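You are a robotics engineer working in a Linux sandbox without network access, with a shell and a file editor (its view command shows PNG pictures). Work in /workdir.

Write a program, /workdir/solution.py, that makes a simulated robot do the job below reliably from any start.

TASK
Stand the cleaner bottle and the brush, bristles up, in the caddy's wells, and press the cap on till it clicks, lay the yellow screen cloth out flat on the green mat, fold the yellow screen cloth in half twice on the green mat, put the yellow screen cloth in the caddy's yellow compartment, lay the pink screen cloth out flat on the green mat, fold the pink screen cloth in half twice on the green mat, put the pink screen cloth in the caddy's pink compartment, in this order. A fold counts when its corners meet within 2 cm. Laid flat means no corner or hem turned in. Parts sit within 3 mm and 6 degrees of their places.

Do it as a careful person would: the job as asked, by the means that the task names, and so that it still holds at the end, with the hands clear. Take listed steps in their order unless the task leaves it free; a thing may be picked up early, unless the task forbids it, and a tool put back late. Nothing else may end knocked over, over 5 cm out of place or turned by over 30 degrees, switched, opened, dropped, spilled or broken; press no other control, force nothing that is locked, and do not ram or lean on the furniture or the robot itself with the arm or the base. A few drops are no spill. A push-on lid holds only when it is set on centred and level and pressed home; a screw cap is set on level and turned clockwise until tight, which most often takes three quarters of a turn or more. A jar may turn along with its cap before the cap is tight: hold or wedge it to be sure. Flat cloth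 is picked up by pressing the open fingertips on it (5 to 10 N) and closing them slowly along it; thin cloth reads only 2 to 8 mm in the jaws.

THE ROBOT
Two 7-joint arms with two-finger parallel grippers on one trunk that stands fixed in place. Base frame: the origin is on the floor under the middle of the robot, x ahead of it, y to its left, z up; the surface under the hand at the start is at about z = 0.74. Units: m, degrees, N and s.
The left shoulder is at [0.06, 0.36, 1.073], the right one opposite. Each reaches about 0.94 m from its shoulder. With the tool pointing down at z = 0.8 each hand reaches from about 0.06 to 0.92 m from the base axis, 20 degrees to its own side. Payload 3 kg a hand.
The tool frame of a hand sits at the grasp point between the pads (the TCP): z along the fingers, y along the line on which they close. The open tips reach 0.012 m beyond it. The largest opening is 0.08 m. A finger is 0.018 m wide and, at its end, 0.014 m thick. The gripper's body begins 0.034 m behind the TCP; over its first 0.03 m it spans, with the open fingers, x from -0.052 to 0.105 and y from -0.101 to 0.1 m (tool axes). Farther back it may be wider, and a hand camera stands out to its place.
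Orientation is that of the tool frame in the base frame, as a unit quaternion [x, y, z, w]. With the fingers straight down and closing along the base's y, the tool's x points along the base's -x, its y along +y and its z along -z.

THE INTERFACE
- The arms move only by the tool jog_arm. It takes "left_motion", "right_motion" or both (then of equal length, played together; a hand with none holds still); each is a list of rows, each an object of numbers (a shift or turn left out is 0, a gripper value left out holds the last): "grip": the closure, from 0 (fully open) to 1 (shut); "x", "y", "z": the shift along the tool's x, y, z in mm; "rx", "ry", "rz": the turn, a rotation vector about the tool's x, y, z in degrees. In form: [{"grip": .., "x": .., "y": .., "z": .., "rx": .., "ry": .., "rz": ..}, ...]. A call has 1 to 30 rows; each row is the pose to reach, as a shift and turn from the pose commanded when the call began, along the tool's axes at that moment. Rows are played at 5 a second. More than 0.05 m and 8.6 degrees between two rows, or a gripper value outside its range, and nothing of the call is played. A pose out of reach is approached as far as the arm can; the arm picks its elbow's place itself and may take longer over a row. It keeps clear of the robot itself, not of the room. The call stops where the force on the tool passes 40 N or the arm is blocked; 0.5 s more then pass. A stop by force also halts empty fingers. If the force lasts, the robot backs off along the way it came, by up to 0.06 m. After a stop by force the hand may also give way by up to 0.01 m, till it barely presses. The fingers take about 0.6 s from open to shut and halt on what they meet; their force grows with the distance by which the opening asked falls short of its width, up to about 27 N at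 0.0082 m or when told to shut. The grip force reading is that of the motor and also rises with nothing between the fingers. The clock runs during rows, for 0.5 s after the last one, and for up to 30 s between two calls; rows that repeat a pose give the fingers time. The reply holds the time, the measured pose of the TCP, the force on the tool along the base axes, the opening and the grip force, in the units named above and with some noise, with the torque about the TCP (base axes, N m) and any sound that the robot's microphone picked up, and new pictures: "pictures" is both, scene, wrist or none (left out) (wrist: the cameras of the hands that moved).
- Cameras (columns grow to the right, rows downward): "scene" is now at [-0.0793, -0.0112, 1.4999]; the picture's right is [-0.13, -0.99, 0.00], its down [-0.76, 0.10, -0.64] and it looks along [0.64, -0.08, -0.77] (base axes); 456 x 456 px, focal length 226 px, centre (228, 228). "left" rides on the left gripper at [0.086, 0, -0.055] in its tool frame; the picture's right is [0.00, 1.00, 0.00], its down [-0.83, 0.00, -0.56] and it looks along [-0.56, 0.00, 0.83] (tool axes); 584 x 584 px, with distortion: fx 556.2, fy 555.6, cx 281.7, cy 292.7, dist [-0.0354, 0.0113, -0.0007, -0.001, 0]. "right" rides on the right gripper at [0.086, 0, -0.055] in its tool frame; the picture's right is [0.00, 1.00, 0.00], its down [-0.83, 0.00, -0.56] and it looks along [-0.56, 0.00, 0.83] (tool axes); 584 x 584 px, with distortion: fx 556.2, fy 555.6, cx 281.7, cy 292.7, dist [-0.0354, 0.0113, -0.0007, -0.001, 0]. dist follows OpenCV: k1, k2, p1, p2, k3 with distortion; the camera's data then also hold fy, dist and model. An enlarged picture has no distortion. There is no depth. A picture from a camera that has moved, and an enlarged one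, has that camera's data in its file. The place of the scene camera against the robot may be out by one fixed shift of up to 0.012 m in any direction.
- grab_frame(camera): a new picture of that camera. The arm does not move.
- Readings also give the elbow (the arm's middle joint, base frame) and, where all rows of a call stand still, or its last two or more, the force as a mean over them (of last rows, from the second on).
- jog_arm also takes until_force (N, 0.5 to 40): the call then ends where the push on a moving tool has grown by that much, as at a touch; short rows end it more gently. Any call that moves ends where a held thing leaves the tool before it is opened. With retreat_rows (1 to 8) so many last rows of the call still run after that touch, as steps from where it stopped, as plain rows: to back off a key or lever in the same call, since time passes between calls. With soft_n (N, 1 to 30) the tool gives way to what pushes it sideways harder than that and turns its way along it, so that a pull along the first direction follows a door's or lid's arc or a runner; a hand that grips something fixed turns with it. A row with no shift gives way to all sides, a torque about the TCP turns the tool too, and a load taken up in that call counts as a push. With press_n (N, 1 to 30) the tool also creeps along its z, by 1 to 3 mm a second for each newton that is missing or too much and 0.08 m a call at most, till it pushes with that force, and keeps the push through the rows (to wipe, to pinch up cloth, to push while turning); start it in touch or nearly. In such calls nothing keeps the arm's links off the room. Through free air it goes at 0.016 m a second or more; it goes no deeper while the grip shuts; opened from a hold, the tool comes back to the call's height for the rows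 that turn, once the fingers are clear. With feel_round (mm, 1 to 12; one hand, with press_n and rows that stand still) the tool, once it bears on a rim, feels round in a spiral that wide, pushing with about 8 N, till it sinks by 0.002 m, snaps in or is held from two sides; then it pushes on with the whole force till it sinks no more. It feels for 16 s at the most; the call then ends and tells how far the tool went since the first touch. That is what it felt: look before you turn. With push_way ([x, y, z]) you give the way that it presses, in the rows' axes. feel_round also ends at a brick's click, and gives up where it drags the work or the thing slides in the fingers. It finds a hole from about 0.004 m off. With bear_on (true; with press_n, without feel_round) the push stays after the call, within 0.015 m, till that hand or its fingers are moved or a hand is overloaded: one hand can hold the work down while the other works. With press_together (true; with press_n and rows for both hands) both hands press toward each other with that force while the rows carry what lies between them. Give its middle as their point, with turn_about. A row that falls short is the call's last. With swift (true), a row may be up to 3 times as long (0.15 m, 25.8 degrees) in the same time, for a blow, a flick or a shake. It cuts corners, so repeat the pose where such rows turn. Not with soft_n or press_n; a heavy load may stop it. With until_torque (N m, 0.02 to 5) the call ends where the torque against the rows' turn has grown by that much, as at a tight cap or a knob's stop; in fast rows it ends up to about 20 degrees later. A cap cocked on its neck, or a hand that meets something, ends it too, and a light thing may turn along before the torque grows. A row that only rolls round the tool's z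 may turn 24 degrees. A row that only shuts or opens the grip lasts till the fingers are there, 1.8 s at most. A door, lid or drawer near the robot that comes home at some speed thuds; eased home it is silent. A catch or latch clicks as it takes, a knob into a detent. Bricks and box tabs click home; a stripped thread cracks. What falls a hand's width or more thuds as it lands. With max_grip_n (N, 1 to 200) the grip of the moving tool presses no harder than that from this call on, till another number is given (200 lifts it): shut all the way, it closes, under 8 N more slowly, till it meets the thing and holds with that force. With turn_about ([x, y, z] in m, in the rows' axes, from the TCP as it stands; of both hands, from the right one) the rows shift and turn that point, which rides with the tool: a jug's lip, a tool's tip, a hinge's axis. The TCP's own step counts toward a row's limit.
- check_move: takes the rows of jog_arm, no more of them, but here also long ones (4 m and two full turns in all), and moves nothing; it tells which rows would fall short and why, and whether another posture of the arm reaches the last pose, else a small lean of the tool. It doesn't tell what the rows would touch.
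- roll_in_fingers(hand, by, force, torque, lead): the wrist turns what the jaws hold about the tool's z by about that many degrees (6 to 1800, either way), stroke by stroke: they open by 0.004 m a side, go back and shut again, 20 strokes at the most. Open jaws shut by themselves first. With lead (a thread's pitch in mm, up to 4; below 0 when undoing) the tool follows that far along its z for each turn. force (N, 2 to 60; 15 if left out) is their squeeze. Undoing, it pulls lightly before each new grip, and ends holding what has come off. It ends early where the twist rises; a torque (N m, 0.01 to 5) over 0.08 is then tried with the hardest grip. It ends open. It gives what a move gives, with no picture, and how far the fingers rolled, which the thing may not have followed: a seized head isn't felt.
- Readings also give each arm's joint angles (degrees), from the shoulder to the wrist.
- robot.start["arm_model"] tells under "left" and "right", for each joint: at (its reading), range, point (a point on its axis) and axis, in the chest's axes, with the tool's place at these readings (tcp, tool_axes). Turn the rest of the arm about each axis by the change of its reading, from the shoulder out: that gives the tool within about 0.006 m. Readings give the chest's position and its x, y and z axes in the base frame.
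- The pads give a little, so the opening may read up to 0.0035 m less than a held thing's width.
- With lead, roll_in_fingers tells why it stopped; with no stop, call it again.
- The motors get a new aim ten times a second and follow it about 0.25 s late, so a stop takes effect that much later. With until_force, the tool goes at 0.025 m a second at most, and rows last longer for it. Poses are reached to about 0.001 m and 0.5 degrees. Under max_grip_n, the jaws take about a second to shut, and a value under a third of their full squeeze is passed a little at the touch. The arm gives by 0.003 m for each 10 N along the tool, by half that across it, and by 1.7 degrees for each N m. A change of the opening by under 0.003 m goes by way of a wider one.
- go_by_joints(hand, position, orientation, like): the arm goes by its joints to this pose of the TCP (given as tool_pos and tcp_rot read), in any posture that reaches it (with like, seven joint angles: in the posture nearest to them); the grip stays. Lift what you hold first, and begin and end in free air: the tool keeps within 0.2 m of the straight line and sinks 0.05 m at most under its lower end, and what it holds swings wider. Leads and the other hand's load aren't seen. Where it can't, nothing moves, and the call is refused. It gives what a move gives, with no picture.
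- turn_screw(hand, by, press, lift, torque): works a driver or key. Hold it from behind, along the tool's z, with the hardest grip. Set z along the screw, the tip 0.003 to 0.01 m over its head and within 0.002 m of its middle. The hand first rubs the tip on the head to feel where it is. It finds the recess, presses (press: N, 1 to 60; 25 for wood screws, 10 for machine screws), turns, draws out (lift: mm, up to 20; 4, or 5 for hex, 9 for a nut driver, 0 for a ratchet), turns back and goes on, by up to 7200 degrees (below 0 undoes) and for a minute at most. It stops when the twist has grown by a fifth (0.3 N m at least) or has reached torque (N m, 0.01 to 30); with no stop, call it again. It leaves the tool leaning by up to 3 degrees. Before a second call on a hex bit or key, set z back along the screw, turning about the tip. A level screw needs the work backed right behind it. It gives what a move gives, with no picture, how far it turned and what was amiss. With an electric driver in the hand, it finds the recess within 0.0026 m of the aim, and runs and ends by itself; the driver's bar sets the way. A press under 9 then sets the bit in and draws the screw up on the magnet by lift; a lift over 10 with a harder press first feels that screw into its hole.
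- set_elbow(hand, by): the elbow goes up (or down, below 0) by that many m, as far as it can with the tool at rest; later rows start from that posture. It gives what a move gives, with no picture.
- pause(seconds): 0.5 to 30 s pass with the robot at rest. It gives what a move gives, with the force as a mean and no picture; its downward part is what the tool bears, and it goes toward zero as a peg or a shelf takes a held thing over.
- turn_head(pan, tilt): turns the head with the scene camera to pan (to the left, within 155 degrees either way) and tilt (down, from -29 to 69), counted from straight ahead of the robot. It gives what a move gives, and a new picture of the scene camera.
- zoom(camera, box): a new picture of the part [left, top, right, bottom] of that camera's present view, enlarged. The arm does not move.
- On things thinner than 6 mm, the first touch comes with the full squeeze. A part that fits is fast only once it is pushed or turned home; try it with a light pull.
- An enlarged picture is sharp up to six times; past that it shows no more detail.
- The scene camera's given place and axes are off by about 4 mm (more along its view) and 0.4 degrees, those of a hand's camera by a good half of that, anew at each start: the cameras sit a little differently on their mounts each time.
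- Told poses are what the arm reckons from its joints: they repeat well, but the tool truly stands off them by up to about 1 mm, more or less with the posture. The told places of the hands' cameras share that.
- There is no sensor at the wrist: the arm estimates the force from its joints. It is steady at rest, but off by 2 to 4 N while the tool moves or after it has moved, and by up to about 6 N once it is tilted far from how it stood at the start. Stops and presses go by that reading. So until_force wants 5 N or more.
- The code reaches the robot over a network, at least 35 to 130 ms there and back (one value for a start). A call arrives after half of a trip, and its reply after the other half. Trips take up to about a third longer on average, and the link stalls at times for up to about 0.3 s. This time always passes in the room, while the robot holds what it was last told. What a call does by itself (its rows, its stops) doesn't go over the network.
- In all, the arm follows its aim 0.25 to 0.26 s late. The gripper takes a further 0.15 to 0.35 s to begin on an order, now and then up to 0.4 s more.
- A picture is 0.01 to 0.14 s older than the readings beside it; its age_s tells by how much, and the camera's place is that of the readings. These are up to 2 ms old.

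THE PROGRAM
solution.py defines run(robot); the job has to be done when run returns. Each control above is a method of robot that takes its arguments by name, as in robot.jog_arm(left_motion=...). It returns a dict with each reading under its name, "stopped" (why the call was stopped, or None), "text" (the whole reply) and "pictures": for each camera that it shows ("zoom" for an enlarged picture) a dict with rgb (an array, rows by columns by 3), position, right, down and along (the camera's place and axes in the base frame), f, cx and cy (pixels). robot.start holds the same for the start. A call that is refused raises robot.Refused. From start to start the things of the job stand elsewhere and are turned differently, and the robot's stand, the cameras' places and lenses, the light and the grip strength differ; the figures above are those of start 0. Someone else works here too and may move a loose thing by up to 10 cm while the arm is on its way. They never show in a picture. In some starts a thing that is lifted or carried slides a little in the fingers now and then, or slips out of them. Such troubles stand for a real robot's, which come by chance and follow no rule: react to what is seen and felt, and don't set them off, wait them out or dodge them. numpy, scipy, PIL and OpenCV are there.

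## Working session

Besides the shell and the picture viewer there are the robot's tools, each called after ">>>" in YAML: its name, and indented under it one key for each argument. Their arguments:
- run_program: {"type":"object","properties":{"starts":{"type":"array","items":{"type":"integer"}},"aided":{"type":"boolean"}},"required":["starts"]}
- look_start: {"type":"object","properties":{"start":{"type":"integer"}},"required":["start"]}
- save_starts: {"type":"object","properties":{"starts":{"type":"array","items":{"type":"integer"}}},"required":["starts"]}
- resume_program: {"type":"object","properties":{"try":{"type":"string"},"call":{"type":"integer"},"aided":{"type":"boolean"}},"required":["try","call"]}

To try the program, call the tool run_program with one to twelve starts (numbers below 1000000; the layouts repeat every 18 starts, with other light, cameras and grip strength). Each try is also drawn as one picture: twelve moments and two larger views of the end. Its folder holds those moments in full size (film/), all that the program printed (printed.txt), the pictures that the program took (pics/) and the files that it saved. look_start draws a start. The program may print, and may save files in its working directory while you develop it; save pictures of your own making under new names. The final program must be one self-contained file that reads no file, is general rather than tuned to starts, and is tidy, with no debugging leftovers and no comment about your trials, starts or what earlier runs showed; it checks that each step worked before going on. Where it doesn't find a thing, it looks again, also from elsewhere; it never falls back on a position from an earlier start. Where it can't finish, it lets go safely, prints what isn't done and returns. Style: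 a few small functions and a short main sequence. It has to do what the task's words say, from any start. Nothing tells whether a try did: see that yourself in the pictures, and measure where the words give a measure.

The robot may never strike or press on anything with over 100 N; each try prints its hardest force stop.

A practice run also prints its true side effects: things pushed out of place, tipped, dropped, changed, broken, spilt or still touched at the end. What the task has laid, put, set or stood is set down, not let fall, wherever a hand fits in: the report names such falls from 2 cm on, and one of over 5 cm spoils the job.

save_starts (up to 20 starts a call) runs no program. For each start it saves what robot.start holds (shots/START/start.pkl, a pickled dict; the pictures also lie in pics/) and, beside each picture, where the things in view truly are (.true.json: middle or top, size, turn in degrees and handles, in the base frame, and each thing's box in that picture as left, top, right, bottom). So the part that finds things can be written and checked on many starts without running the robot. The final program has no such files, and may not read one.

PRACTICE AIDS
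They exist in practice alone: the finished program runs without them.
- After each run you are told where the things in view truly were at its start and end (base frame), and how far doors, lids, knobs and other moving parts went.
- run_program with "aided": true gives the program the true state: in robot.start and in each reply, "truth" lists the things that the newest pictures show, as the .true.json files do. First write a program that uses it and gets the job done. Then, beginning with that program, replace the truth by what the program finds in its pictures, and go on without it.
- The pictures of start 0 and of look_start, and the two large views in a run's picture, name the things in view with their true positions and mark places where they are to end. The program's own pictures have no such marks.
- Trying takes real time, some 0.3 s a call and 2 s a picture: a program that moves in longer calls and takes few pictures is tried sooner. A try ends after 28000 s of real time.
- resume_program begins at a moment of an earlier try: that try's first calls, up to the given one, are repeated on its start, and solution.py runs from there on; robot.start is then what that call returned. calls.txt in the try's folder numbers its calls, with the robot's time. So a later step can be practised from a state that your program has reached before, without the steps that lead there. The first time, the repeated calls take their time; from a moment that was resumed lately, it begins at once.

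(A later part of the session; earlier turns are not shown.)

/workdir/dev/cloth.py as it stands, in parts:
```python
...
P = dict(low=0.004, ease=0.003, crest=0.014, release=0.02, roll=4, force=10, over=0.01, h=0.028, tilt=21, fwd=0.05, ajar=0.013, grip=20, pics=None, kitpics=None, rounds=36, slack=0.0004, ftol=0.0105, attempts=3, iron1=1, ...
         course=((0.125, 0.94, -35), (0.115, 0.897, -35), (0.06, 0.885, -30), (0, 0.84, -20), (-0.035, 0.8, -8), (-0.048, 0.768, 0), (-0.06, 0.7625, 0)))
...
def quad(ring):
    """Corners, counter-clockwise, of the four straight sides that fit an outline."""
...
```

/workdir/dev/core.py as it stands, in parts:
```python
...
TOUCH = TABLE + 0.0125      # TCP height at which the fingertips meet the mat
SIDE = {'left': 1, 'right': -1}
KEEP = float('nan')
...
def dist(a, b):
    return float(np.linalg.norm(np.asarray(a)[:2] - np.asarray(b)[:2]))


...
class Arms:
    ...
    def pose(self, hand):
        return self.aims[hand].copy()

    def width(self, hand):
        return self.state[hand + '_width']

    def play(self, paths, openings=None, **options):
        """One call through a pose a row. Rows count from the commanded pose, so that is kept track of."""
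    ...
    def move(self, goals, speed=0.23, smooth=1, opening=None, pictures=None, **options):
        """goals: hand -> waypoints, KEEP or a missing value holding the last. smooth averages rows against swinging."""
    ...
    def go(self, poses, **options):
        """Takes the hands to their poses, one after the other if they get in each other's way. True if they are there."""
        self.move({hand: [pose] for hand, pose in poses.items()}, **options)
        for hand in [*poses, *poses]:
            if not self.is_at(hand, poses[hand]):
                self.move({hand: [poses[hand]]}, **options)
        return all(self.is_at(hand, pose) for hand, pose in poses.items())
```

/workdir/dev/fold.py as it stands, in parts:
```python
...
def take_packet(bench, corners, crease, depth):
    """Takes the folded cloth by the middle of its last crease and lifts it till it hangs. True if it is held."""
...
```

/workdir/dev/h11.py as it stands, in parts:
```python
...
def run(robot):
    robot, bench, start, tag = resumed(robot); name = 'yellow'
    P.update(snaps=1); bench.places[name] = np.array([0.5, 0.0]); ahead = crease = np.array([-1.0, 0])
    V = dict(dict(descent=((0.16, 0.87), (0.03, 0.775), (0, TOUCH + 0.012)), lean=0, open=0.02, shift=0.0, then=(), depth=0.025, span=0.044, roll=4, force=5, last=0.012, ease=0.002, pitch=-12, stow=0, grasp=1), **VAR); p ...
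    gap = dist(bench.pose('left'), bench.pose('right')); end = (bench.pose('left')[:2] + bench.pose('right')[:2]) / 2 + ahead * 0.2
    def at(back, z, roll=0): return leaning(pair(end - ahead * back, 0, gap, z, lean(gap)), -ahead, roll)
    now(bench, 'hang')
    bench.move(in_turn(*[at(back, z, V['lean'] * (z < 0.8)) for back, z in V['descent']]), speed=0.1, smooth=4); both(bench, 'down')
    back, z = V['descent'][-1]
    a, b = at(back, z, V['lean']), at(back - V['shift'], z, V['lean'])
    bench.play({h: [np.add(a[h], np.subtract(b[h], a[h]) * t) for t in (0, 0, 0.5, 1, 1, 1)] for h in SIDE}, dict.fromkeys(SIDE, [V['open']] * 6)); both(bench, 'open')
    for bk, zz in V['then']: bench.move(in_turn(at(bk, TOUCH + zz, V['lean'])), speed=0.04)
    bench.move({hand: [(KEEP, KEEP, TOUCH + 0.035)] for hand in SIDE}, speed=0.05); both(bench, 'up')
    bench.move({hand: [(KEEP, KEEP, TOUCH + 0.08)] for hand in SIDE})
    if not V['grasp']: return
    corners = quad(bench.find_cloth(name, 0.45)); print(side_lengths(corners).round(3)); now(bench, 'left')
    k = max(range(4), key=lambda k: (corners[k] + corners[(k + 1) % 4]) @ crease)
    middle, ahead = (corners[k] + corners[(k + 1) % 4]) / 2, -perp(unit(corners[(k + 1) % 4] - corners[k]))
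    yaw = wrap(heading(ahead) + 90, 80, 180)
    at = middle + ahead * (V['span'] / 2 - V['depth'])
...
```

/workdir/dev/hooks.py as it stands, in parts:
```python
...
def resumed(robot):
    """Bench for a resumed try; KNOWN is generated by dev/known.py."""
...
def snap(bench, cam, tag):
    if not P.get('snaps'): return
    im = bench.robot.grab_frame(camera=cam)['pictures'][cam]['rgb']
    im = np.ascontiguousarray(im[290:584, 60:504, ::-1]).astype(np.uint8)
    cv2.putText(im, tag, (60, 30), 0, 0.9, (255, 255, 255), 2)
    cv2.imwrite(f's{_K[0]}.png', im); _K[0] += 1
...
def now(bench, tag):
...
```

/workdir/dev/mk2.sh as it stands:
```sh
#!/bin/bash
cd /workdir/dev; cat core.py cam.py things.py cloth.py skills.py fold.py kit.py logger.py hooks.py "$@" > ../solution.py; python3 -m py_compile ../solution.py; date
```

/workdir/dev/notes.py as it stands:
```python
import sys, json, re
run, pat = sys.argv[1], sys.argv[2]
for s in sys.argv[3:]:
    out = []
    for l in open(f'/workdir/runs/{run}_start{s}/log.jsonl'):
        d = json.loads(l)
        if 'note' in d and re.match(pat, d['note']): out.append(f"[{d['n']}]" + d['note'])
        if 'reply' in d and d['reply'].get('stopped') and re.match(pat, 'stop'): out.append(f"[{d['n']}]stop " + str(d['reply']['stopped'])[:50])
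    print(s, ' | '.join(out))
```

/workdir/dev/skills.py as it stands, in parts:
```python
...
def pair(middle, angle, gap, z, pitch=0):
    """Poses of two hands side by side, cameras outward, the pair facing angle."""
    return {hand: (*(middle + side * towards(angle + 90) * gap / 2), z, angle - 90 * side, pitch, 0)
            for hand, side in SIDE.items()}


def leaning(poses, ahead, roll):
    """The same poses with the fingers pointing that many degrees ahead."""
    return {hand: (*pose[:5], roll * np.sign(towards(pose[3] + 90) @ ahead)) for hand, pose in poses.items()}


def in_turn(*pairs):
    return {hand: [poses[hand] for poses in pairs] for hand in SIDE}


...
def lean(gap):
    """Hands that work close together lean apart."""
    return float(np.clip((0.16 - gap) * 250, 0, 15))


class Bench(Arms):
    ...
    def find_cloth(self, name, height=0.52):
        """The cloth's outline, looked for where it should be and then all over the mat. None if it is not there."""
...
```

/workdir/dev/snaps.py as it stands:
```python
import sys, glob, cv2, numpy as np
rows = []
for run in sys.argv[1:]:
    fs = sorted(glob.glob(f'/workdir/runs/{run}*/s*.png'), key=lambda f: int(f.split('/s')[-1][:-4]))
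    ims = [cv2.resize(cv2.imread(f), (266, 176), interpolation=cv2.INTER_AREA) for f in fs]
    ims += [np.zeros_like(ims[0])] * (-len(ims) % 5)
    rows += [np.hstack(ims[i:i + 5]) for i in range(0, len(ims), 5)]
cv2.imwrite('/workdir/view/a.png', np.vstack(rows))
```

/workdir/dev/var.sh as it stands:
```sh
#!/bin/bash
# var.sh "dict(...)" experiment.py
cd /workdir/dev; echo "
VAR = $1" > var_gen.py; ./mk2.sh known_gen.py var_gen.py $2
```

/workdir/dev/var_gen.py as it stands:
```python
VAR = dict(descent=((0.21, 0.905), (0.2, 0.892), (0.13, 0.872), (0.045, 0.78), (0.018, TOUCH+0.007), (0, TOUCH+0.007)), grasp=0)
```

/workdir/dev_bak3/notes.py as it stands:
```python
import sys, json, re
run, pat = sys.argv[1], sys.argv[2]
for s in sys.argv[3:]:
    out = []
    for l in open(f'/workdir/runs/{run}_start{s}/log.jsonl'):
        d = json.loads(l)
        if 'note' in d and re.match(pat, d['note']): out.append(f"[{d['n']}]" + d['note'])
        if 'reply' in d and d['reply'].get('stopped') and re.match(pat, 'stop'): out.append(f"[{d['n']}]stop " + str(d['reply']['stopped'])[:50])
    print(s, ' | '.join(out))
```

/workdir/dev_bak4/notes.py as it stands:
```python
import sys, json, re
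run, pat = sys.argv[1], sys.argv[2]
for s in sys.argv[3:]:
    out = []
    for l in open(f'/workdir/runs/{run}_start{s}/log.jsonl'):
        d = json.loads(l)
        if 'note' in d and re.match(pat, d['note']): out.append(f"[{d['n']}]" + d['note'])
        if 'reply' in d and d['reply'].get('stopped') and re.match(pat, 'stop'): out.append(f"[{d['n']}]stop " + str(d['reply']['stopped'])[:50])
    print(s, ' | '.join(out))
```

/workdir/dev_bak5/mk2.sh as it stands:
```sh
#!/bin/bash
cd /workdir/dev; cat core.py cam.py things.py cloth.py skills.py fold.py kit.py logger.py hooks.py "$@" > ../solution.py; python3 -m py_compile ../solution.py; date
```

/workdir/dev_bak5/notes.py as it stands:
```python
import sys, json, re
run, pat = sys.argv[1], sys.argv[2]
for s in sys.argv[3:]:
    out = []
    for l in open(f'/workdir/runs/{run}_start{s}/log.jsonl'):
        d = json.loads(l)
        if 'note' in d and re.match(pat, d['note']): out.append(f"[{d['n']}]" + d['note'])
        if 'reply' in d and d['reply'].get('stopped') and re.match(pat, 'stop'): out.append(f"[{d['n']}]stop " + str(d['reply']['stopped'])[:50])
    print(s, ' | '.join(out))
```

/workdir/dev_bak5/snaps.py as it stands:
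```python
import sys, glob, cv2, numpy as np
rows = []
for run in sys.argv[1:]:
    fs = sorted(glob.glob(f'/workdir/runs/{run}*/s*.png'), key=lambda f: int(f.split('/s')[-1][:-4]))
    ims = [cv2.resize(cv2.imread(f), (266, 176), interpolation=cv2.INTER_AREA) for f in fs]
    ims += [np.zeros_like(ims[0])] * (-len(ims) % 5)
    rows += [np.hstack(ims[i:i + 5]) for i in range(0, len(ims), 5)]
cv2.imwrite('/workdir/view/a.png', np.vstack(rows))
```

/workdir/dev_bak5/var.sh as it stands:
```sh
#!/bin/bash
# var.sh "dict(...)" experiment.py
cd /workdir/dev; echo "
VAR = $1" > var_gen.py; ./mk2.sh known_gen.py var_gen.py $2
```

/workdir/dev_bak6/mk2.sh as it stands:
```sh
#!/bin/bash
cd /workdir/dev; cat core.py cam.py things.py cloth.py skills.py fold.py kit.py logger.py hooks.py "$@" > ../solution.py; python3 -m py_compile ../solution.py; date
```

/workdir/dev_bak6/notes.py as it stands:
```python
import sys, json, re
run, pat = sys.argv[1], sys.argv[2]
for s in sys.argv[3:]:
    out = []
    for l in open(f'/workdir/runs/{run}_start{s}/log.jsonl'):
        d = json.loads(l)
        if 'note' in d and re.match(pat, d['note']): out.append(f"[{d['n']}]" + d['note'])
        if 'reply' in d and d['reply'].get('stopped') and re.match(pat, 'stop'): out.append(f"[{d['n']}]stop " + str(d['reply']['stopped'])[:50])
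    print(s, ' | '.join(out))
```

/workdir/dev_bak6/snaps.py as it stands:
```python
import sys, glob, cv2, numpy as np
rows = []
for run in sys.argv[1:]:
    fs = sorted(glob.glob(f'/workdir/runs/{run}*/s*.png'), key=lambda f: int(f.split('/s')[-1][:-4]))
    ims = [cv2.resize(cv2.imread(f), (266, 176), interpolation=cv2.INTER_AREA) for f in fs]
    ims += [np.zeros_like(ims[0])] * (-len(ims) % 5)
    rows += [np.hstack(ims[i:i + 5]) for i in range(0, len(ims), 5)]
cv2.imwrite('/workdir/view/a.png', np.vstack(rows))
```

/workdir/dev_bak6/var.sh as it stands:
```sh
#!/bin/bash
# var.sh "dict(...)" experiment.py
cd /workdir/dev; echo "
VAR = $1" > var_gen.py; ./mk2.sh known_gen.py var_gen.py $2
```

```bash
cd /workdir; python3 dev/snaps.py 056; python3 dev/notes.py 056 'now|held|MISS|shape|over' 3
```

```text
3 [1]now hang 13 [[-4,1,0],[-3,3,3],[4,0,3],[4,-5,-4]] top 0.923 [(0, 167, 5.2), (-2, 167, 4.7)] | [5]now down 21 [[0,1,0],[-11,5,0],[6,-1,1],[7,-6,0]] top 0.766 [(12, 12, 6.2), (4, 7, 4.9)] | [9]now open 21 [[0,0,0],[-12,5,0],[6,0,1],[6,-5,0]] top 0.769 [(0, 15, 20.4), (1, 6, 19.9)] | [13]now up 21 [[0,0,0],[-12,5,0],[6,0,1],[6,-5,0]] top 0.76 [(0, 35, 20.4), (-1, 34, 19.9)]
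```

View /workdir/view/a.png

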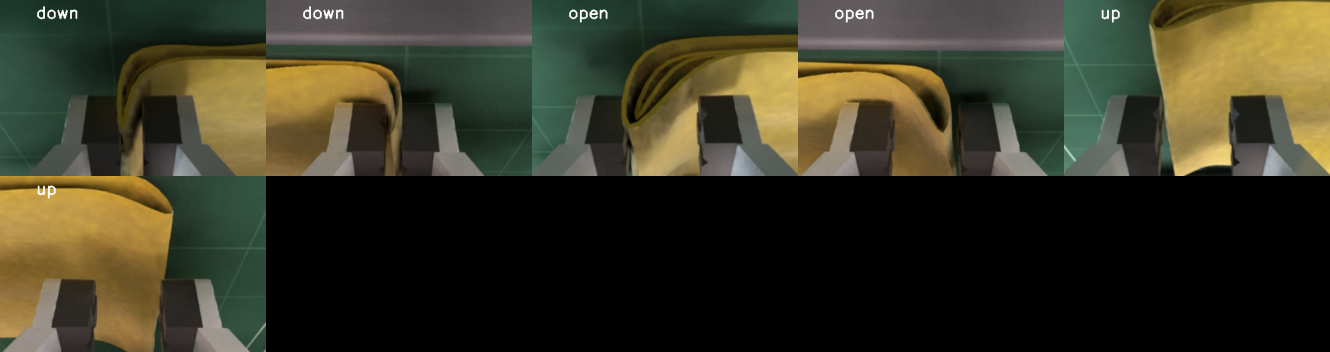

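```bash
cd /workdir; python3 - <<'EOF'
s=open('/workdir/dev/h11.py').read()
s=s.replace("    back, z = V['descent'][-1]\n","""    back, z = V['descent'][-1]
    for back, z in V.get('stops', ()):
        z += TOUCH; bench.move(in_turn(at(back, z, V['lean'])), speed=0.06); snap(bench, 'left', f'{z - TOUCH:.3f}'); now(bench, 'stop')
""")
open('/workdir/dev/h11.py','w').write(s)
EOF
dev/var.sh "dict(descent=((0.16, 0.87), (0.08, TOUCH+0.06)), stops=((0.06, 0.045), (0.04, 0.033), (0.02, 0.024)), then=((0, 0.02),), grasp=0)" h11.py
```

```text
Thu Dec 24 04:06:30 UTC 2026
```

>>> resume_program:
  try: "runs/055_start3"
  call: 73
  aided: true

```text
start 3: the program ran to its end; ended at 181 s after 24 calls; force stops 0; side effects: none; picture: runs/057_start3/film.png
truly, at the start (base frame, m): cleaning caddy middle [0.591, -0.241, 0.758], turned -90.0 degrees; screen cleaner bottle middle [0.541, -0.241, 0.803], turned -90.0 degrees; dusting brush middle [0.641, -0.181, 0.791], turned -90.0 degrees; bottle cap middle [0.446, -0.176, 0.76], turned 90.0 degrees; yellow screen cloth middle [0.489, 0.358, 0.758], its own corners [[0.429, 0.288, 0.741], [0.477, 0.364, 0.741], [0.534, 0.458, 0.741], [0.571, 0.385, 0.753]], 21% lying open; green mat top [0.607, -0.075, 0.74], turned -90.0 degrees; caddy's yellow compartment top [0.494, -0.214, 0.744], turned -90.0 degrees; pink screen cloth middle [0.725, 0.354, 0.761], its own corners [[0.634, 0.305, 0.741], [0.67, 0.413, 0.742], [0.682, 0.453, 0.769], [0.799, 0.278, 0.767]], 27% lying open; caddy's pink compartment top [0.688, -0.214, 0.744], turned -90.0 degrees; orange t-shirt middle [0.57, -0.547, 0.793], its own corners (two of the hem, then the upper outer ends) [[0.691, -0.526, 0.795], [0.687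, -0.591, 0.79], [0.6, -0.618, 0.791], [0.605, -0.475, 0.793]], the middle of its top edge [0.696, -0.547, 0.789], 28% lying open; folded orange t-shirt middle [0.58, -0.553, 0.771], turned -89.0 degrees; folded orange t-shirt middle [0.588, -0.548, 0.75], turned -91.0 degrees
truly, at the end (base frame, m): cleaning caddy middle [0.591, -0.241, 0.758], turned -90.0 degrees; screen cleaner bottle middle [0.541, -0.241, 0.803], turned -90.0 degrees; bottle cap middle [0.446, -0.176, 0.76], turned 90.0 degrees; yellow screen cloth middle [0.531, 0.002, 0.745], its own corners [[0.598, 0.069, 0.741], [0.588, 0.075, 0.741], [0.61, 0.07, 0.742], [0.607, 0.066, 0.741]], 28% lying open; caddy's yellow compartment top [0.494, -0.214, 0.744], turned -90.0 degrees; pink screen cloth middle [0.752, 0.434, 0.756], its own corners [[0.713, 0.381, 0.741], [0.729, 0.419, 0.741], [0.765, 0.501, 0.743], [0.765, 0.44, 0.798]], 17% lying open
{'descent': ((0.16, 0.87), (0.08, 0.8125)), 'stops': ((0.06, 0.045), (0.04, 0.033), (0.02, 0.024)), 'then': ((0, 0.02),), 'grasp': 0}
```

```bash
cd /workdir; python3 dev/snaps.py 057; python3 dev/notes.py 057 'now|held|MISS|shape|over' 3
```

```text
3 [1]now hang 12 [[-4,1,0],[-3,3,3],[3,0,3],[3,-5,-4]] top 0.923 [(0, 167, 5.2), (-2, 167, 4.7)] | [5]now down 29 [[-5,-1,0],[-15,5,0],[14,0,0],[4,-4,0]] top 0.816 [(1, 60, 5.2), (0, 60, 4.7)] | [8]now stop 25 [[-3,0,0],[-13,5,0],[11,0,0],[6,-4,0]] top 0.801 [(0, 45, 5.2), (2, 45, 4.7)] | [11]now stop 23 [[-3,-1,0],[-13,4,0],[10,0,1],[6,-4,0]] top 0.789 [(1, 34, 5.2), (1, 32, 4.7)] | [14]now stop 23 [[-3,-1,0],[-13,5,0],[9,0,1],[6,-4,0]] top 0.78 [(1, 25, 5.2), (0, 24, 4.7)] | [18]now open 23 [[-3,-1,0],[-13,5,0],[9,0,1],[6,-4,0]] top 0.776 [(1, 25, 20.2), (1, 24, 19.8)] | [23]now up 23 [[-3,-1,0],[-13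,5,0],[9,0,1],[6,-4,0]] top 0.762 [(0, 35, 20.2), (-1, 35, 19.8)]
```

View /workdir/view/a.png

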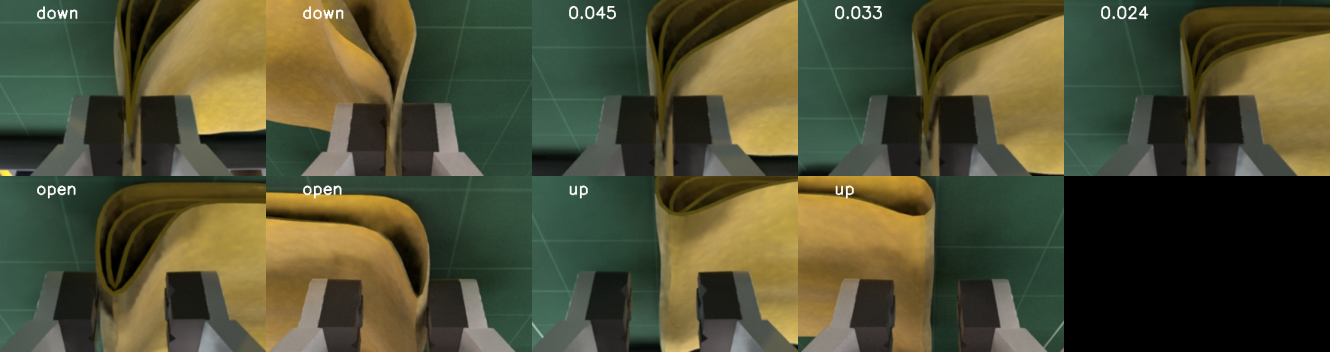

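```bash
cd /workdir; sed -i 's/im = np.ascontiguousarray(im\[290:584, 60:504, ::-1\]).astype(np.uint8)/im = np.ascontiguousarray(im[P.get("v0", 290):P.get("v0", 290) + 294, 60:504, ::-1]).astype(np.uint8)/' dev/hooks.py; sed -i "s/P.update(snaps=1); bench.places\[name\] = np.array(\[0.5, 0.0\])/P.update(snaps=1, v0=VAR.get('v0', 290)); bench.places[name] = np.array([0.5, 0.0])/" dev/h11.py
dev/var.sh "dict(v0=150, descent=((0.2, 0.9),), stops=((0.19, 0.135), (0.175, 0.127), (0.16, 0.12), (0.145, 0.112), (0.13, 0.104), (0.115, 0.096), (0.1, 0.088), (0.07, 0.08), (0.03, 0.08)), grasp=0, open=0)" h11.py
```

```text
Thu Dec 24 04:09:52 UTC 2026
```

>>> resume_program:
  try: "runs/055_start3"
  call: 73
  aided: true

```text
start 3: the program ran to its end; ended at 185 s after 41 calls; force stops 0; side effects: kit yellow is still touched; picture: runs/058_start3/film.png
truly, at the start (base frame, m): cleaning caddy middle [0.591, -0.241, 0.758], turned -90.0 degrees; screen cleaner bottle middle [0.541, -0.241, 0.803], turned -90.0 degrees; dusting brush middle [0.641, -0.181, 0.791], turned -90.0 degrees; bottle cap middle [0.446, -0.176, 0.76], turned 90.0 degrees; yellow screen cloth middle [0.489, 0.358, 0.758], its own corners [[0.429, 0.288, 0.741], [0.477, 0.364, 0.741], [0.534, 0.458, 0.741], [0.571, 0.385, 0.753]], 21% lying open; green mat top [0.607, -0.075, 0.74], turned -90.0 degrees; caddy's yellow compartment top [0.494, -0.214, 0.744], turned -90.0 degrees; pink screen cloth middle [0.725, 0.354, 0.761], its own corners [[0.634, 0.305, 0.741], [0.67, 0.413, 0.742], [0.682, 0.453, 0.769], [0.799, 0.278, 0.767]], 27% lying open; caddy's pink compartment top [0.688, -0.214, 0.744], turned -90.0 degrees; orange t-shirt middle [0.57, -0.547, 0.793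], its own corners (two of the hem, then the upper outer ends) [[0.691, -0.526, 0.795], [0.687, -0.591, 0.79], [0.6, -0.618, 0.791], [0.605, -0.475, 0.793]], the middle of its top edge [0.696, -0.547, 0.789], 28% lying open; folded orange t-shirt middle [0.58, -0.553, 0.771], turned -89.0 degrees; folded orange t-shirt middle [0.588, -0.548, 0.75], turned -91.0 degrees
truly, at the end (base frame, m): cleaning caddy middle [0.591, -0.241, 0.758], turned -90.0 degrees; screen cleaner bottle middle [0.541, -0.241, 0.803], turned -90.0 degrees; bottle cap middle [0.446, -0.176, 0.76], turned 90.0 degrees; yellow screen cloth middle [0.521, 0.002, 0.772], its own corners [[0.572, 0.071, 0.741], [0.56, 0.076, 0.741], [0.579, 0.075, 0.742], [0.579, 0.068, 0.741]], 19% lying open; green mat top [0.607, -0.075, 0.74], turned -90.0 degrees; caddy's yellow compartment top [0.494, -0.214, 0.744], turned -90.0 degrees; pink screen cloth middle [0.752, 0.434, 0.756], its own corners [[0.713, 0.381, 0.741], [0.729, 0.419, 0.741], [0.765, 0.501, 0.743], [0.765, 0.44, 0.798]], 17% lying open
{'v0': 150, 'descent': ((0.2, 0.9),), 'stops': ((0.19, 0.135), (0.175, 0.127), (0.16, 0.12), (0.145, 0.112), (0.13, 0.104), (0.115, 0.096), (0.1, 0.088), (0.07, 0.08), (0.03, 0.08)), 'grasp': 0, 'open': 0}
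```

```bash
cd /workdir; python3 dev/snaps.py 058; python3 dev/notes.py 058 'now|held|MISS|shape|over' 3 | sed 's/| /\n/g' | cut -c1-80
```

```text
3 [1]now hang 12 [[-4,1,0],[-3,3,3],[3,0,3],[3,-5,-4]] top 0.923 [(0, 167, 5.2),
[5]now down 13 [[-4,1,-1],[-3,4,3],[4,1,2],[4,-5,-4]] top 0.904 [(1, 148, 5.2), 
[8]now stop 16 [[-7,1,-1],[-6,4,2],[9,1,1],[5,-5,-1]] top 0.891 [(1, 136, 5.2), 
[11]now stop 20 [[-2,-1,-1],[-11,4,1],[7,2,-1],[6,-6,-1]] top 0.884 [(1, 128, 5.
[14]now stop 22 [[-1,-1,0],[-14,4,0],[8,3,1],[6,-5,0]] top 0.876 [(0, 120, 5.2),
[17]now stop 22 [[-1,-1,0],[-14,4,0],[8,3,1],[6,-5,0]] top 0.868 [(0, 112, 5.2),
[20]now stop 22 [[0,-1,0],[-13,4,0],[9,3,1],[6,-5,0]] top 0.86 [(1, 104, 5.2), (
[23]now stop 22 [[-1,-1,0],[-14,4,0],[8,3,1],[6,-5,0]] top 0.852 [(1, 97, 5.2), 
[26]now stop 22 [[-1,-2,0],[-14,3,0],[7,2,1],[6,-5,0]] top 0.845 [(1, 89, 5.2), 
[29]now stop 22 [[0,-2,0],[-13,3,0],[7,2,1],[7,-5,0]] top 0.837 [(0, 81, 5.2), (
[32]now stop 21 [[-1,-2,0],[-12,4,0],[6,3,1],[6,-4,0]] top 0.837 [(0, 81, 5.2), 
[36]now open 21 [[-1,-2,0],[-12,4,0],[6,3,1],[6,-4,0]] top 0.837 [(1, 81, 5.2), 
[40]now up 21 [[-1,-1,0],[-13,4,0],[7,2,1],[6,-4,0]] top 0.792 [(0, 36, 5.2), (1
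```

View /workdir/view/a.png

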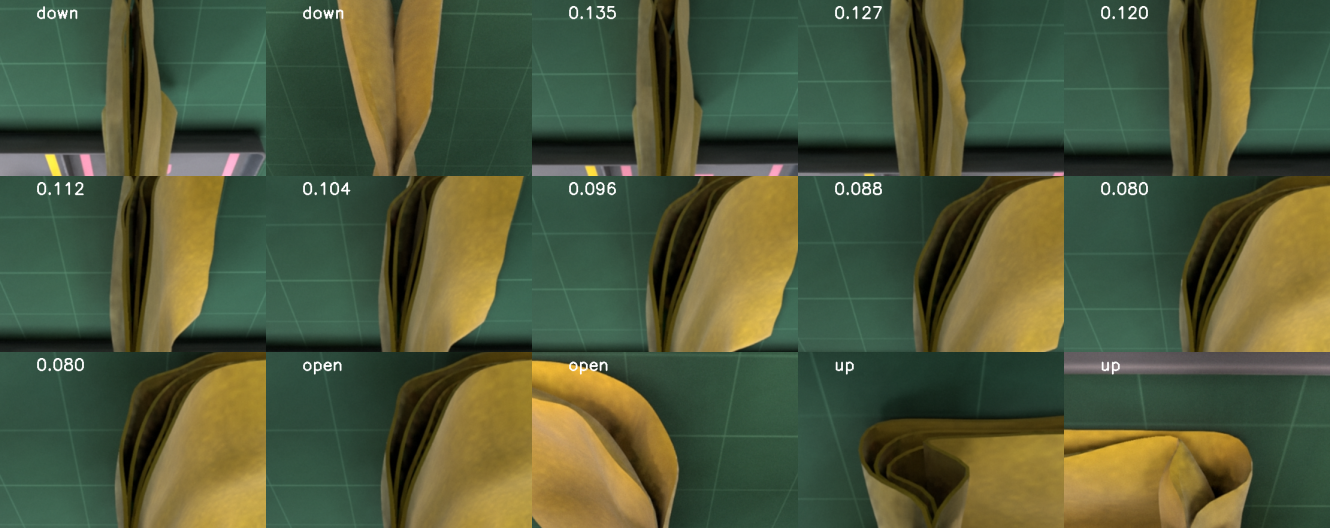

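```bash
cd /workdir; cat > dev/h13.py <<'EOF'

def run(robot):
    robot, bench, start, tag = resumed(robot); name = 'yellow'
    P.update(snaps=1); ahead = np.array([-1.0, 0])
    gap = dist(bench.pose('left'), bench.pose('right')); end = (bench.pose('left')[:2] + bench.pose('right')[:2]) / 2 + ahead * 0.2
    def at(back, z, roll=0): return leaning(pair(end - ahead * back, 0, gap, z, lean(gap)), -ahead, roll)
    for kind, course in VAR:
        if kind == 'swift': bench.play({h: [np.array(at(*p)[h]) for p in course] for h in SIDE}, swift=True)
        elif kind == 'rows': bench.play({h: [np.array(at(*p)[h]) for p in course] for h in SIDE})
        else: bench.move(in_turn(*[at(*p) for p in course]), speed=abs(kind), smooth=3)
        if isinstance(kind, str) or kind > 0: now(bench, str(kind))
EOF
dev/var.sh "[(-0.1, [(0.22, 0.895)]), ('swift', [(0.12, 0.86), (0.04, 0.81), (0.02, 0.8), (0.02, 0.8)]), (0.1, [(0.12, 0.9), (0.22, 0.92), (0.22, 0.895)]), (0.1, [(0.16, 0.865), (0.12, 0.865)]), (0.1, [(0.1, 0.9), (0.2, 0.9)]), (0.1, [(0.16, 0.865), (0.1, 0.84)]), (-0.1, [(0.1, 0.9), (0.22, 0.9)]), ('rows', [(0.172, 0.89), (0.126, 0.872), (0.082, 0.85), (0.04, 0.83), (0.04, 0.83)]), (-0.1, [(0.1, 0.9), (0.22, 0.9)]), (0.1, [(0.21, 0.89), (0.1, 0.876), (0.04, 0.85)])]" h13.py
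```

```text
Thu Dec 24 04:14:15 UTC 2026
```

>>> resume_program:
  try: "runs/055_start3"
  call: 73
  aided: true

```text
start 3: the program ran to its end; ended at 193 s after 17 calls; force stops 0; side effects: kit yellow is still touched; picture: runs/059_start3/film.png
truly, at the start (base frame, m): cleaning caddy middle [0.591, -0.241, 0.758], turned -90.0 degrees; screen cleaner bottle middle [0.541, -0.241, 0.803], turned -90.0 degrees; dusting brush middle [0.641, -0.181, 0.791], turned -90.0 degrees; bottle cap middle [0.446, -0.176, 0.76], turned 90.0 degrees; yellow screen cloth middle [0.489, 0.358, 0.758], its own corners [[0.429, 0.288, 0.741], [0.477, 0.364, 0.741], [0.534, 0.458, 0.741], [0.571, 0.385, 0.753]], 21% lying open; green mat top [0.607, -0.075, 0.74], turned -90.0 degrees; caddy's yellow compartment top [0.494, -0.214, 0.744], turned -90.0 degrees; pink screen cloth middle [0.725, 0.354, 0.761], its own corners [[0.634, 0.305, 0.741], [0.67, 0.413, 0.742], [0.682, 0.453, 0.769], [0.799, 0.278, 0.767]], 27% lying open; caddy's pink compartment top [0.688, -0.214, 0.744], turned -90.0 degrees; orange t-shirt middle [0.57, -0.547, 0.793], its own corners (two of the hem, then the upper outer ends) [[0.691, -0.526, 0.795], [0.687, -0.591, 0.79], [0.6, -0.618, 0.791], [0.605, -0.475, 0.793]], the middle of its top edge [0.696, -0.547, 0.789], 28% lying open; folded orange t-shirt middle [0.58, -0.553, 0.771], turned -89.0 degrees; folded orange t-shirt middle [0.588, -0.548, 0.75], turned -91.0 degrees
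truly, at the end (base frame, m): cleaning caddy middle [0.591, -0.241, 0.758], turned -90.0 degrees; screen cleaner bottle middle [0.541, -0.241, 0.803], turned -90.0 degrees; bottle cap middle [0.446, -0.176, 0.76], turned 90.0 degrees; yellow screen cloth middle [0.523, 0.002, 0.783], its own corners [[0.567, 0.072, 0.741], [0.555, 0.076, 0.741], [0.57, 0.074, 0.742], [0.573, 0.068, 0.741]], 16% lying open; caddy's yellow compartment top [0.494, -0.214, 0.744], turned -90.0 degrees; pink screen cloth middle [0.752, 0.434, 0.756], its own corners [[0.713, 0.381, 0.741], [0.729, 0.419, 0.741], [0.765, 0.501, 0.743], [0.765, 0.44, 0.798]], 17% lying open
```

```bash
cd /workdir; python3 dev/notes.py 059 'now|held|MISS|shape|over' 3 | sed 's/| /\n/g' | cut -c1-110
```

```text
3 [3]now swift 18 [[1,-2,0],[-10,5,-1],[3,2,1],[6,-4,0]] top 0.804 [(1, 48, 5.2), (1, 48, 4.7)] 
[5]now 0.1 13 [[-4,1,-1],[-4,4,3],[3,0,2],[3,-4,-4]] top 0.899 [(1, 142, 5.2), (0, 142, 4.7)] 
[7]now 0.1 21 [[0,-1,0],[-12,4,0],[7,2,1],[7,-4,0]] top 0.869 [(0, 113, 5.2), (1, 113, 4.7)] 
[9]now 0.1 12 [[-3,1,-2],[-3,3,3],[2,0,2],[3,-5,-4]] top 0.904 [(1, 148, 5.2), (0, 148, 4.7)] 
[11]now 0.1 23 [[-1,0,0],[-14,4,0],[8,2,1],[7,-5,0]] top 0.844 [(0, 88, 5.2), (0, 87, 4.7)] 
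[14]now rows 22 [[1,-2,0],[-13,4,0],[4,3,1],[7,-4,0]] top 0.834 [(1, 78, 5.2), (1, 77, 4.7)] 
[17]now 0.1 20 [[1,-1,0],[-11,4,0],[4,2,1],[7,-4,0]] top 0.854 [(0, 98, 5.2), (0, 98, 4.7)]
```

```bash
cd /workdir; cat > dev/h13.py <<'EOF'

def run(robot):
    robot, bench, start, tag = resumed(robot); name = 'yellow'
    P.update(snaps=1); ahead = np.array([-1.0, 0])
    gap = dist(bench.pose('left'), bench.pose('right')); end = (bench.pose('left')[:2] + bench.pose('right')[:2]) / 2 + ahead * 0.2
    def at(back, z, roll=0): return leaning(pair(end - ahead * back, 0, gap, z, lean(gap)), -ahead, roll)
    for kind, course, *hands in VAR:
        hands = hands or SIDE
        if kind == 'open': bench.move({h: [()] for h in hands}, opening=course)
        else: bench.move({h: [at(*p)[h] for p in course] for h in hands}, speed=abs(kind), smooth=3)
        if isinstance(kind, str) or kind > 0: snap(bench, 'left', str(kind)); now(bench, str(kind))
    snap(bench, 'right', 'end')
EOF
dev/var.sh "[(-0.1, [(0.16, 0.87), (0.045, 0.78), (0.0, TOUCH+0.013)]), ('open', 0.03), (0.05, [(0.002, TOUCH+0.004)]), ('open', 0.008), ('open', 0.02), (0.08, [(0.002, TOUCH+0.035)])]" h13.py
```

```text
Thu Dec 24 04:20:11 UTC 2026
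```

>>> resume_program:
  try: "runs/055_start3"
  call: 73
  aided: true

```text
start 3: the program ran to its end; ended at 181 s after 17 calls; force stops 0; side effects: none; picture: runs/060_start3/film.png
truly, at the start (base frame, m): cleaning caddy middle [0.591, -0.241, 0.758], turned -90.0 degrees; screen cleaner bottle middle [0.541, -0.241, 0.803], turned -90.0 degrees; dusting brush middle [0.641, -0.181, 0.791], turned -90.0 degrees; bottle cap middle [0.446, -0.176, 0.76], turned 90.0 degrees; yellow screen cloth middle [0.489, 0.358, 0.758], its own corners [[0.429, 0.288, 0.741], [0.477, 0.364, 0.741], [0.534, 0.458, 0.741], [0.571, 0.385, 0.753]], 21% lying open; green mat top [0.607, -0.075, 0.74], turned -90.0 degrees; caddy's yellow compartment top [0.494, -0.214, 0.744], turned -90.0 degrees; pink screen cloth middle [0.725, 0.354, 0.761], its own corners [[0.634, 0.305, 0.741], [0.67, 0.413, 0.742], [0.682, 0.453, 0.769], [0.799, 0.278, 0.767]], 27% lying open; caddy's pink compartment top [0.688, -0.214, 0.744], turned -90.0 degrees; orange t-shirt middle [0.57, -0.547, 0.793], its own corners (two of the hem, then the upper outer ends) [[0.691, -0.526, 0.795], [0.687, -0.591, 0.79], [0.6, -0.618, 0.791], [0.605, -0.475, 0.793]], the middle of its top edge [0.696, -0.547, 0.789], 28% lying open; folded orange t-shirt middle [0.58, -0.553, 0.771], turned -89.0 degrees; folded orange t-shirt middle [0.588, -0.548, 0.75], turned -91.0 degrees
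truly, at the end (base frame, m): cleaning caddy middle [0.591, -0.241, 0.758], turned -90.0 degrees; bottle cap middle [0.446, -0.176, 0.76], turned 90.0 degrees; yellow screen cloth middle [0.524, 0.001, 0.744], its own corners [[0.593, 0.069, 0.741], [0.583, 0.074, 0.741], [0.598, 0.07, 0.741], [0.601, 0.064, 0.741]], 26% lying open; caddy's yellow compartment top [0.494, -0.214, 0.744], turned -90.0 degrees; pink screen cloth middle [0.752, 0.434, 0.756], its own corners [[0.713, 0.381, 0.741], [0.729, 0.419, 0.741], [0.765, 0.501, 0.743], [0.765, 0.44, 0.798]], 17% lying open
```

```bash
cd /workdir; python3 dev/snaps.py 060; python3 dev/notes.py 060 'now|held|MISS|shape|over' 3 | sed 's/| /\n/g' | cut -c1-110
```

```text
3 [4]now open 21 [[-2,0,0],[-12,5,0],[6,0,1],[6,-5,0]] top 0.766 [(0, 17, 30.3), (0, 12, 30.0)] 
[7]now 0.05 21 [[-2,0,0],[-12,5,0],[7,0,1],[6,-5,0]] top 0.761 [(4, 6, 30.2), (5, 4, 29.8)] 
[10]now open 22 [[-1,0,0],[-11,5,0],[4,1,0],[8,-6,0]] top 0.762 [(5, 6, 8.5), (4, 5, 9.1)] 
[13]now open 21 [[0,0,0],[-11,5,0],[5,1,1],[8,-5,0]] top 0.763 [(3, 6, 20.2), (6, 4, 19.8)] 
[16]now 0.08 21 [[-1,0,0],[-11,5,0],[4,1,0],[7,-5,0]] top 0.761 [(0, 35, 20.4), (1, 34, 20.2)]
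```

View /workdir/view/a.png

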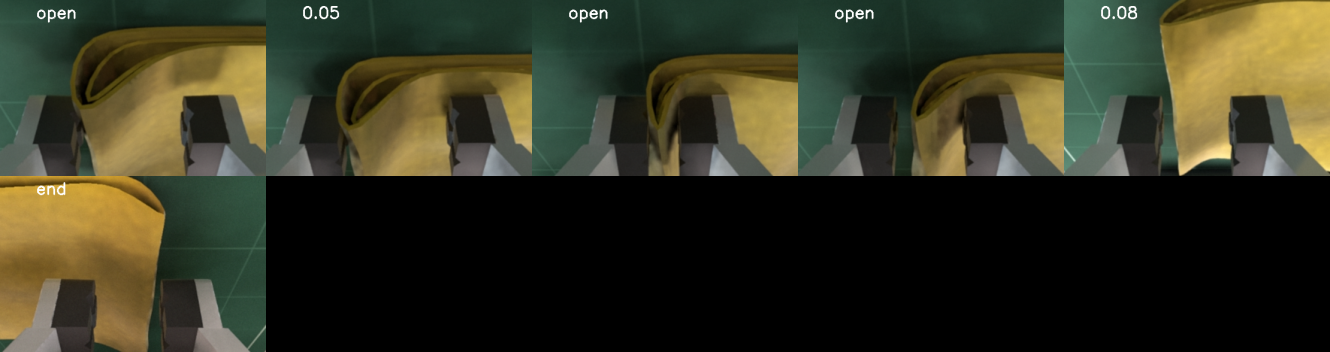

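```bash
cd /workdir; cat >> dev/h13.py <<'EOF'
    bench.move({h: [(KEEP, KEEP, TOUCH + 0.08)] for h in SIDE})
    bench.places[name] = end - ahead * 0.045
    corners = quad(bench.find_cloth(name, 0.45))
    ok = take_packet(bench, corners, ahead, 0.008); now(bench, 'hang'); print(ok)
EOF
dev/var.sh "[(-0.1, [(0.16, 0.87), (0.045, 0.78), (0.0, TOUCH+0.013)]), ('open', 0.03, 'left'), (-0.08, [(0.0, TOUCH+0.035)], 'left'), ('open', 0.001, 'left'), (0.04, [(-0.008, TOUCH+0.025), (-0.022, TOUCH+0.006), (-0.024, TOUCH+0.003)], 'left'), (0.08, [(-0.024, TOUCH+0.035)], 'left'), ('open', 0.02, 'right'), (0.08, [(0.0, TOUCH+0.035)], 'right')]" h13.py
```

```text
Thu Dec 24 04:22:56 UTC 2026
```

>>> resume_program:
  try: "runs/055_start3"
  call: 73
  aided: true

```text
start 3: the program ran to its end; ended at 204 s after 36 calls; force stops 0; side effects: kit yellow is still touched; picture: runs/061_start3/film.png
truly, at the start (base frame, m): cleaning caddy middle [0.591, -0.241, 0.758], turned -90.0 degrees; screen cleaner bottle middle [0.541, -0.241, 0.803], turned -90.0 degrees; dusting brush middle [0.641, -0.181, 0.791], turned -90.0 degrees; bottle cap middle [0.446, -0.176, 0.76], turned 90.0 degrees; yellow screen cloth middle [0.489, 0.358, 0.758], its own corners [[0.429, 0.288, 0.741], [0.477, 0.364, 0.741], [0.534, 0.458, 0.741], [0.571, 0.385, 0.753]], 21% lying open; green mat top [0.607, -0.075, 0.74], turned -90.0 degrees; caddy's yellow compartment top [0.494, -0.214, 0.744], turned -90.0 degrees; pink screen cloth middle [0.725, 0.354, 0.761], its own corners [[0.634, 0.305, 0.741], [0.67, 0.413, 0.742], [0.682, 0.453, 0.769], [0.799, 0.278, 0.767]], 27% lying open; caddy's pink compartment top [0.688, -0.214, 0.744], turned -90.0 degrees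; orange t-shirt middle [0.57, -0.547, 0.793], its own corners (two of the hem, then the upper outer ends) [[0.691, -0.526, 0.795], [0.687, -0.591, 0.79], [0.6, -0.618, 0.791], [0.605, -0.475, 0.793]], the middle of its top edge [0.696, -0.547, 0.789], 28% lying open; folded orange t-shirt middle [0.58, -0.553, 0.771], turned -89.0 degrees; folded orange t-shirt middle [0.588, -0.548, 0.75], turned -91.0 degrees
truly, at the end (base frame, m): cleaning caddy middle [0.591, -0.241, 0.758], turned -90.0 degrees; screen cleaner bottle middle [0.541, -0.241, 0.803], turned -90.0 degrees; dusting brush middle [0.645, -0.179, 0.791], turned -107.0 degrees; bottle cap middle [0.446, -0.176, 0.76], turned 90.0 degrees; yellow screen cloth middle [0.56, 0.016, 0.854], its own corners [[0.551, 0.078, 0.777], [0.549, 0.076, 0.78], [0.611, 0.075, 0.827], [0.559, 0.073, 0.775]], 9% lying open; green mat top [0.607, -0.075, 0.74], turned -90.0 degrees; caddy's yellow compartment top [0.494, -0.214, 0.744], turned -90.0 degrees; pink screen cloth middle [0.752, 0.434, 0.756], its own corners [[0.713, 0.381, 0.741], [0.729, 0.419, 0.741], [0.765, 0.501, 0.743], [0.765, 0.44, 0.798]], 17% lying open; caddy's pink compartment top [0.688, -0.214, 0.744], turned -90.0 degrees
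True
```

```bash
cd /workdir; python3 dev/snaps.py 061; python3 dev/notes.py 061 'now|held|MISS|shape|over' 3 | sed 's/| /\n/g' | cut -c1-110
```

```text
3 [4]now open 19 [[-1,0,-1],[-12,4,-1],[7,0,0],[4,-5,0]] top 0.77 [(0, 17, 30.3), (3, 13, 4.9)] 
[8]now open 19 [[-1,0,0],[-12,4,0],[7,0,1],[4,-5,0]] top 0.77 [(0, 36, 0.0), (3, 13, 4.9)] 
[11]now 0.04 16 [[2,-3,-1],[-8,3,-1],[1,6,0],[6,-5,0]] top 0.769 [(8, 7, 0.0), (2, 13, 4.9)] 
[14]now 0.08 16 [[2,-3,-1],[-8,2,-1],[-1,7,0],[6,-6,0]] top 0.77 [(0, 35, 0.0), (2, 13, 4.9)] 
[17]now open 15 [[3,-3,-1],[-7,2,-1],[0,7,0],[6,-6,0]] top 0.765 [(0, 35, 0.0), (0, 13, 19.9)] 
[20]now 0.08 15 [[3,-3,-1],[-7,2,-1],[0,7,0],[6,-6,0]] top 0.763 [(1, 35, 0.0), (-1, 34, 19.9)] 
[25]shape 0 yellow 0.27 [4, 9, 10, 11, 14, 15] [151, 147, 156, 157] 7 
[34]held 0.0039 
[36]now hang 79 [[-17,3,-13],[-18,1,-10],[44,-1,37],[-8,-2,-15]] top 0.936 [(0, 278, 79.7), (-3, 178, 3.8)]
```

View /workdir/view/a.png

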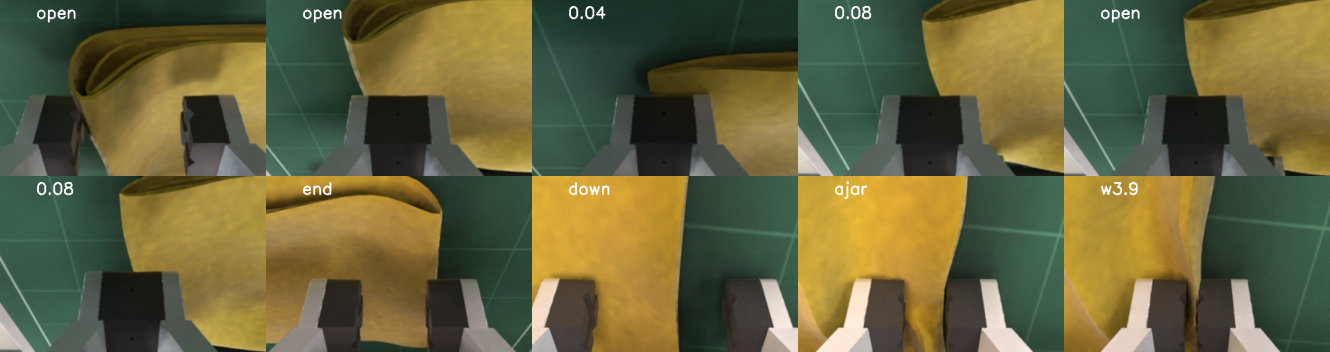

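```bash
cd /workdir
cat > dev/h14.py <<'EOF'

def sandwich(bench, at, yaw, pitch=-12):
    bench.go({'right': (*at, TOUCH + 0.07, yaw, pitch, 0)}, opening=0.04, max_grip_n=200)
    bench.move({'right': [(KEEP, KEEP, TOUCH + 0.02), (KEEP, KEEP, TOUCH + P['low'])]}, speed=0.1)
    snap(bench, 'right', 'down')
    bench.play({'right': [bench.pose('right') + (0, 0, 0, 0.6 * (i % 2), 0, 0) for i in range(9)]}, {'right': np.linspace(0.036, 0.011, 7)})
    bench.move({'right': [()]}, opening=0, max_grip_n=P['grip'])
    snap(bench, 'right', f"w{bench.width('right') * 1000:.1f}"); now(bench, 'shut')

def run(robot):
    robot, bench, start, tag = resumed(robot); name = 'yellow'
    P.update(snaps=1); P.update(VAR); ahead = np.array([-1.0, 0])
    gap = dist(bench.pose('left'), bench.pose('right')); end = (bench.pose('left')[:2] + bench.pose('right')[:2]) / 2 + ahead * 0.2
    def at(back, z): return pair(end - ahead * back, 0, gap, z, lean(gap))
    bench.move(in_turn(*[at(*p) for p in [(0.16, 0.87), (0.045, 0.78), (0.0, TOUCH + 0.013)]]), speed=0.1, smooth=3)
    bench.move({h: [()] for h in SIDE}, opening=0.02)
    bench.move({h: [(KEEP, KEEP, TOUCH + 0.06)] for h in SIDE})
    bench.move({'left': [(KEEP, 0.2, 0.86)]}, opening=0.001)
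    sandwich(bench, end + ahead * 0.004, 90)
    for x, z in P.get('back', ()): bench.move({'right': [(*(end + ahead * x), TOUCH + z)]}, speed=0.05)
    bench.move({'right': [()]}, opening=0.02); bench.move({'right': [(KEEP, KEEP, TOUCH + 0.04)]}); snap(bench, 'right', 'up'); now(bench, 'up')
    bench.move({'right': [(KEEP, -0.12, 0.86)]})
    out = np.array([0, P.get('out', 0.008), 0, 0, 0, 0])
    bench.move({'left': [at(0, TOUCH + 0.04)['left'] + out]})
    bench.move({'left': [at(*p)['left'] + out for p in P.get('iron', [(-0.008, TOUCH + 0.025), (-0.022, TOUCH + 0.006), (-0.024, TOUCH + 0.003)])]}, speed=0.04); snap(bench, 'left', 'iron')
    bench.move({'left': [(KEEP, KEEP, TOUCH + 0.04)]}); snap(bench, 'left', 'ironed'); now(bench, 'ironed')
    bench.move({'left': [(KEEP, 0.2, 0.86)]})
    sandwich(bench, end + ahead * 0.002, 90)
    bench.move({'right': [(*(end - ahead * 0.07), 0.85, KEEP, KEEP, 0), (*(end - ahead * 0.12), 0.93)]}, speed=0.1, smooth=3); now(bench, 'hang')
EOF
dev/var.sh "dict()" h14.py
```

```text
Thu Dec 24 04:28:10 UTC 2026
```

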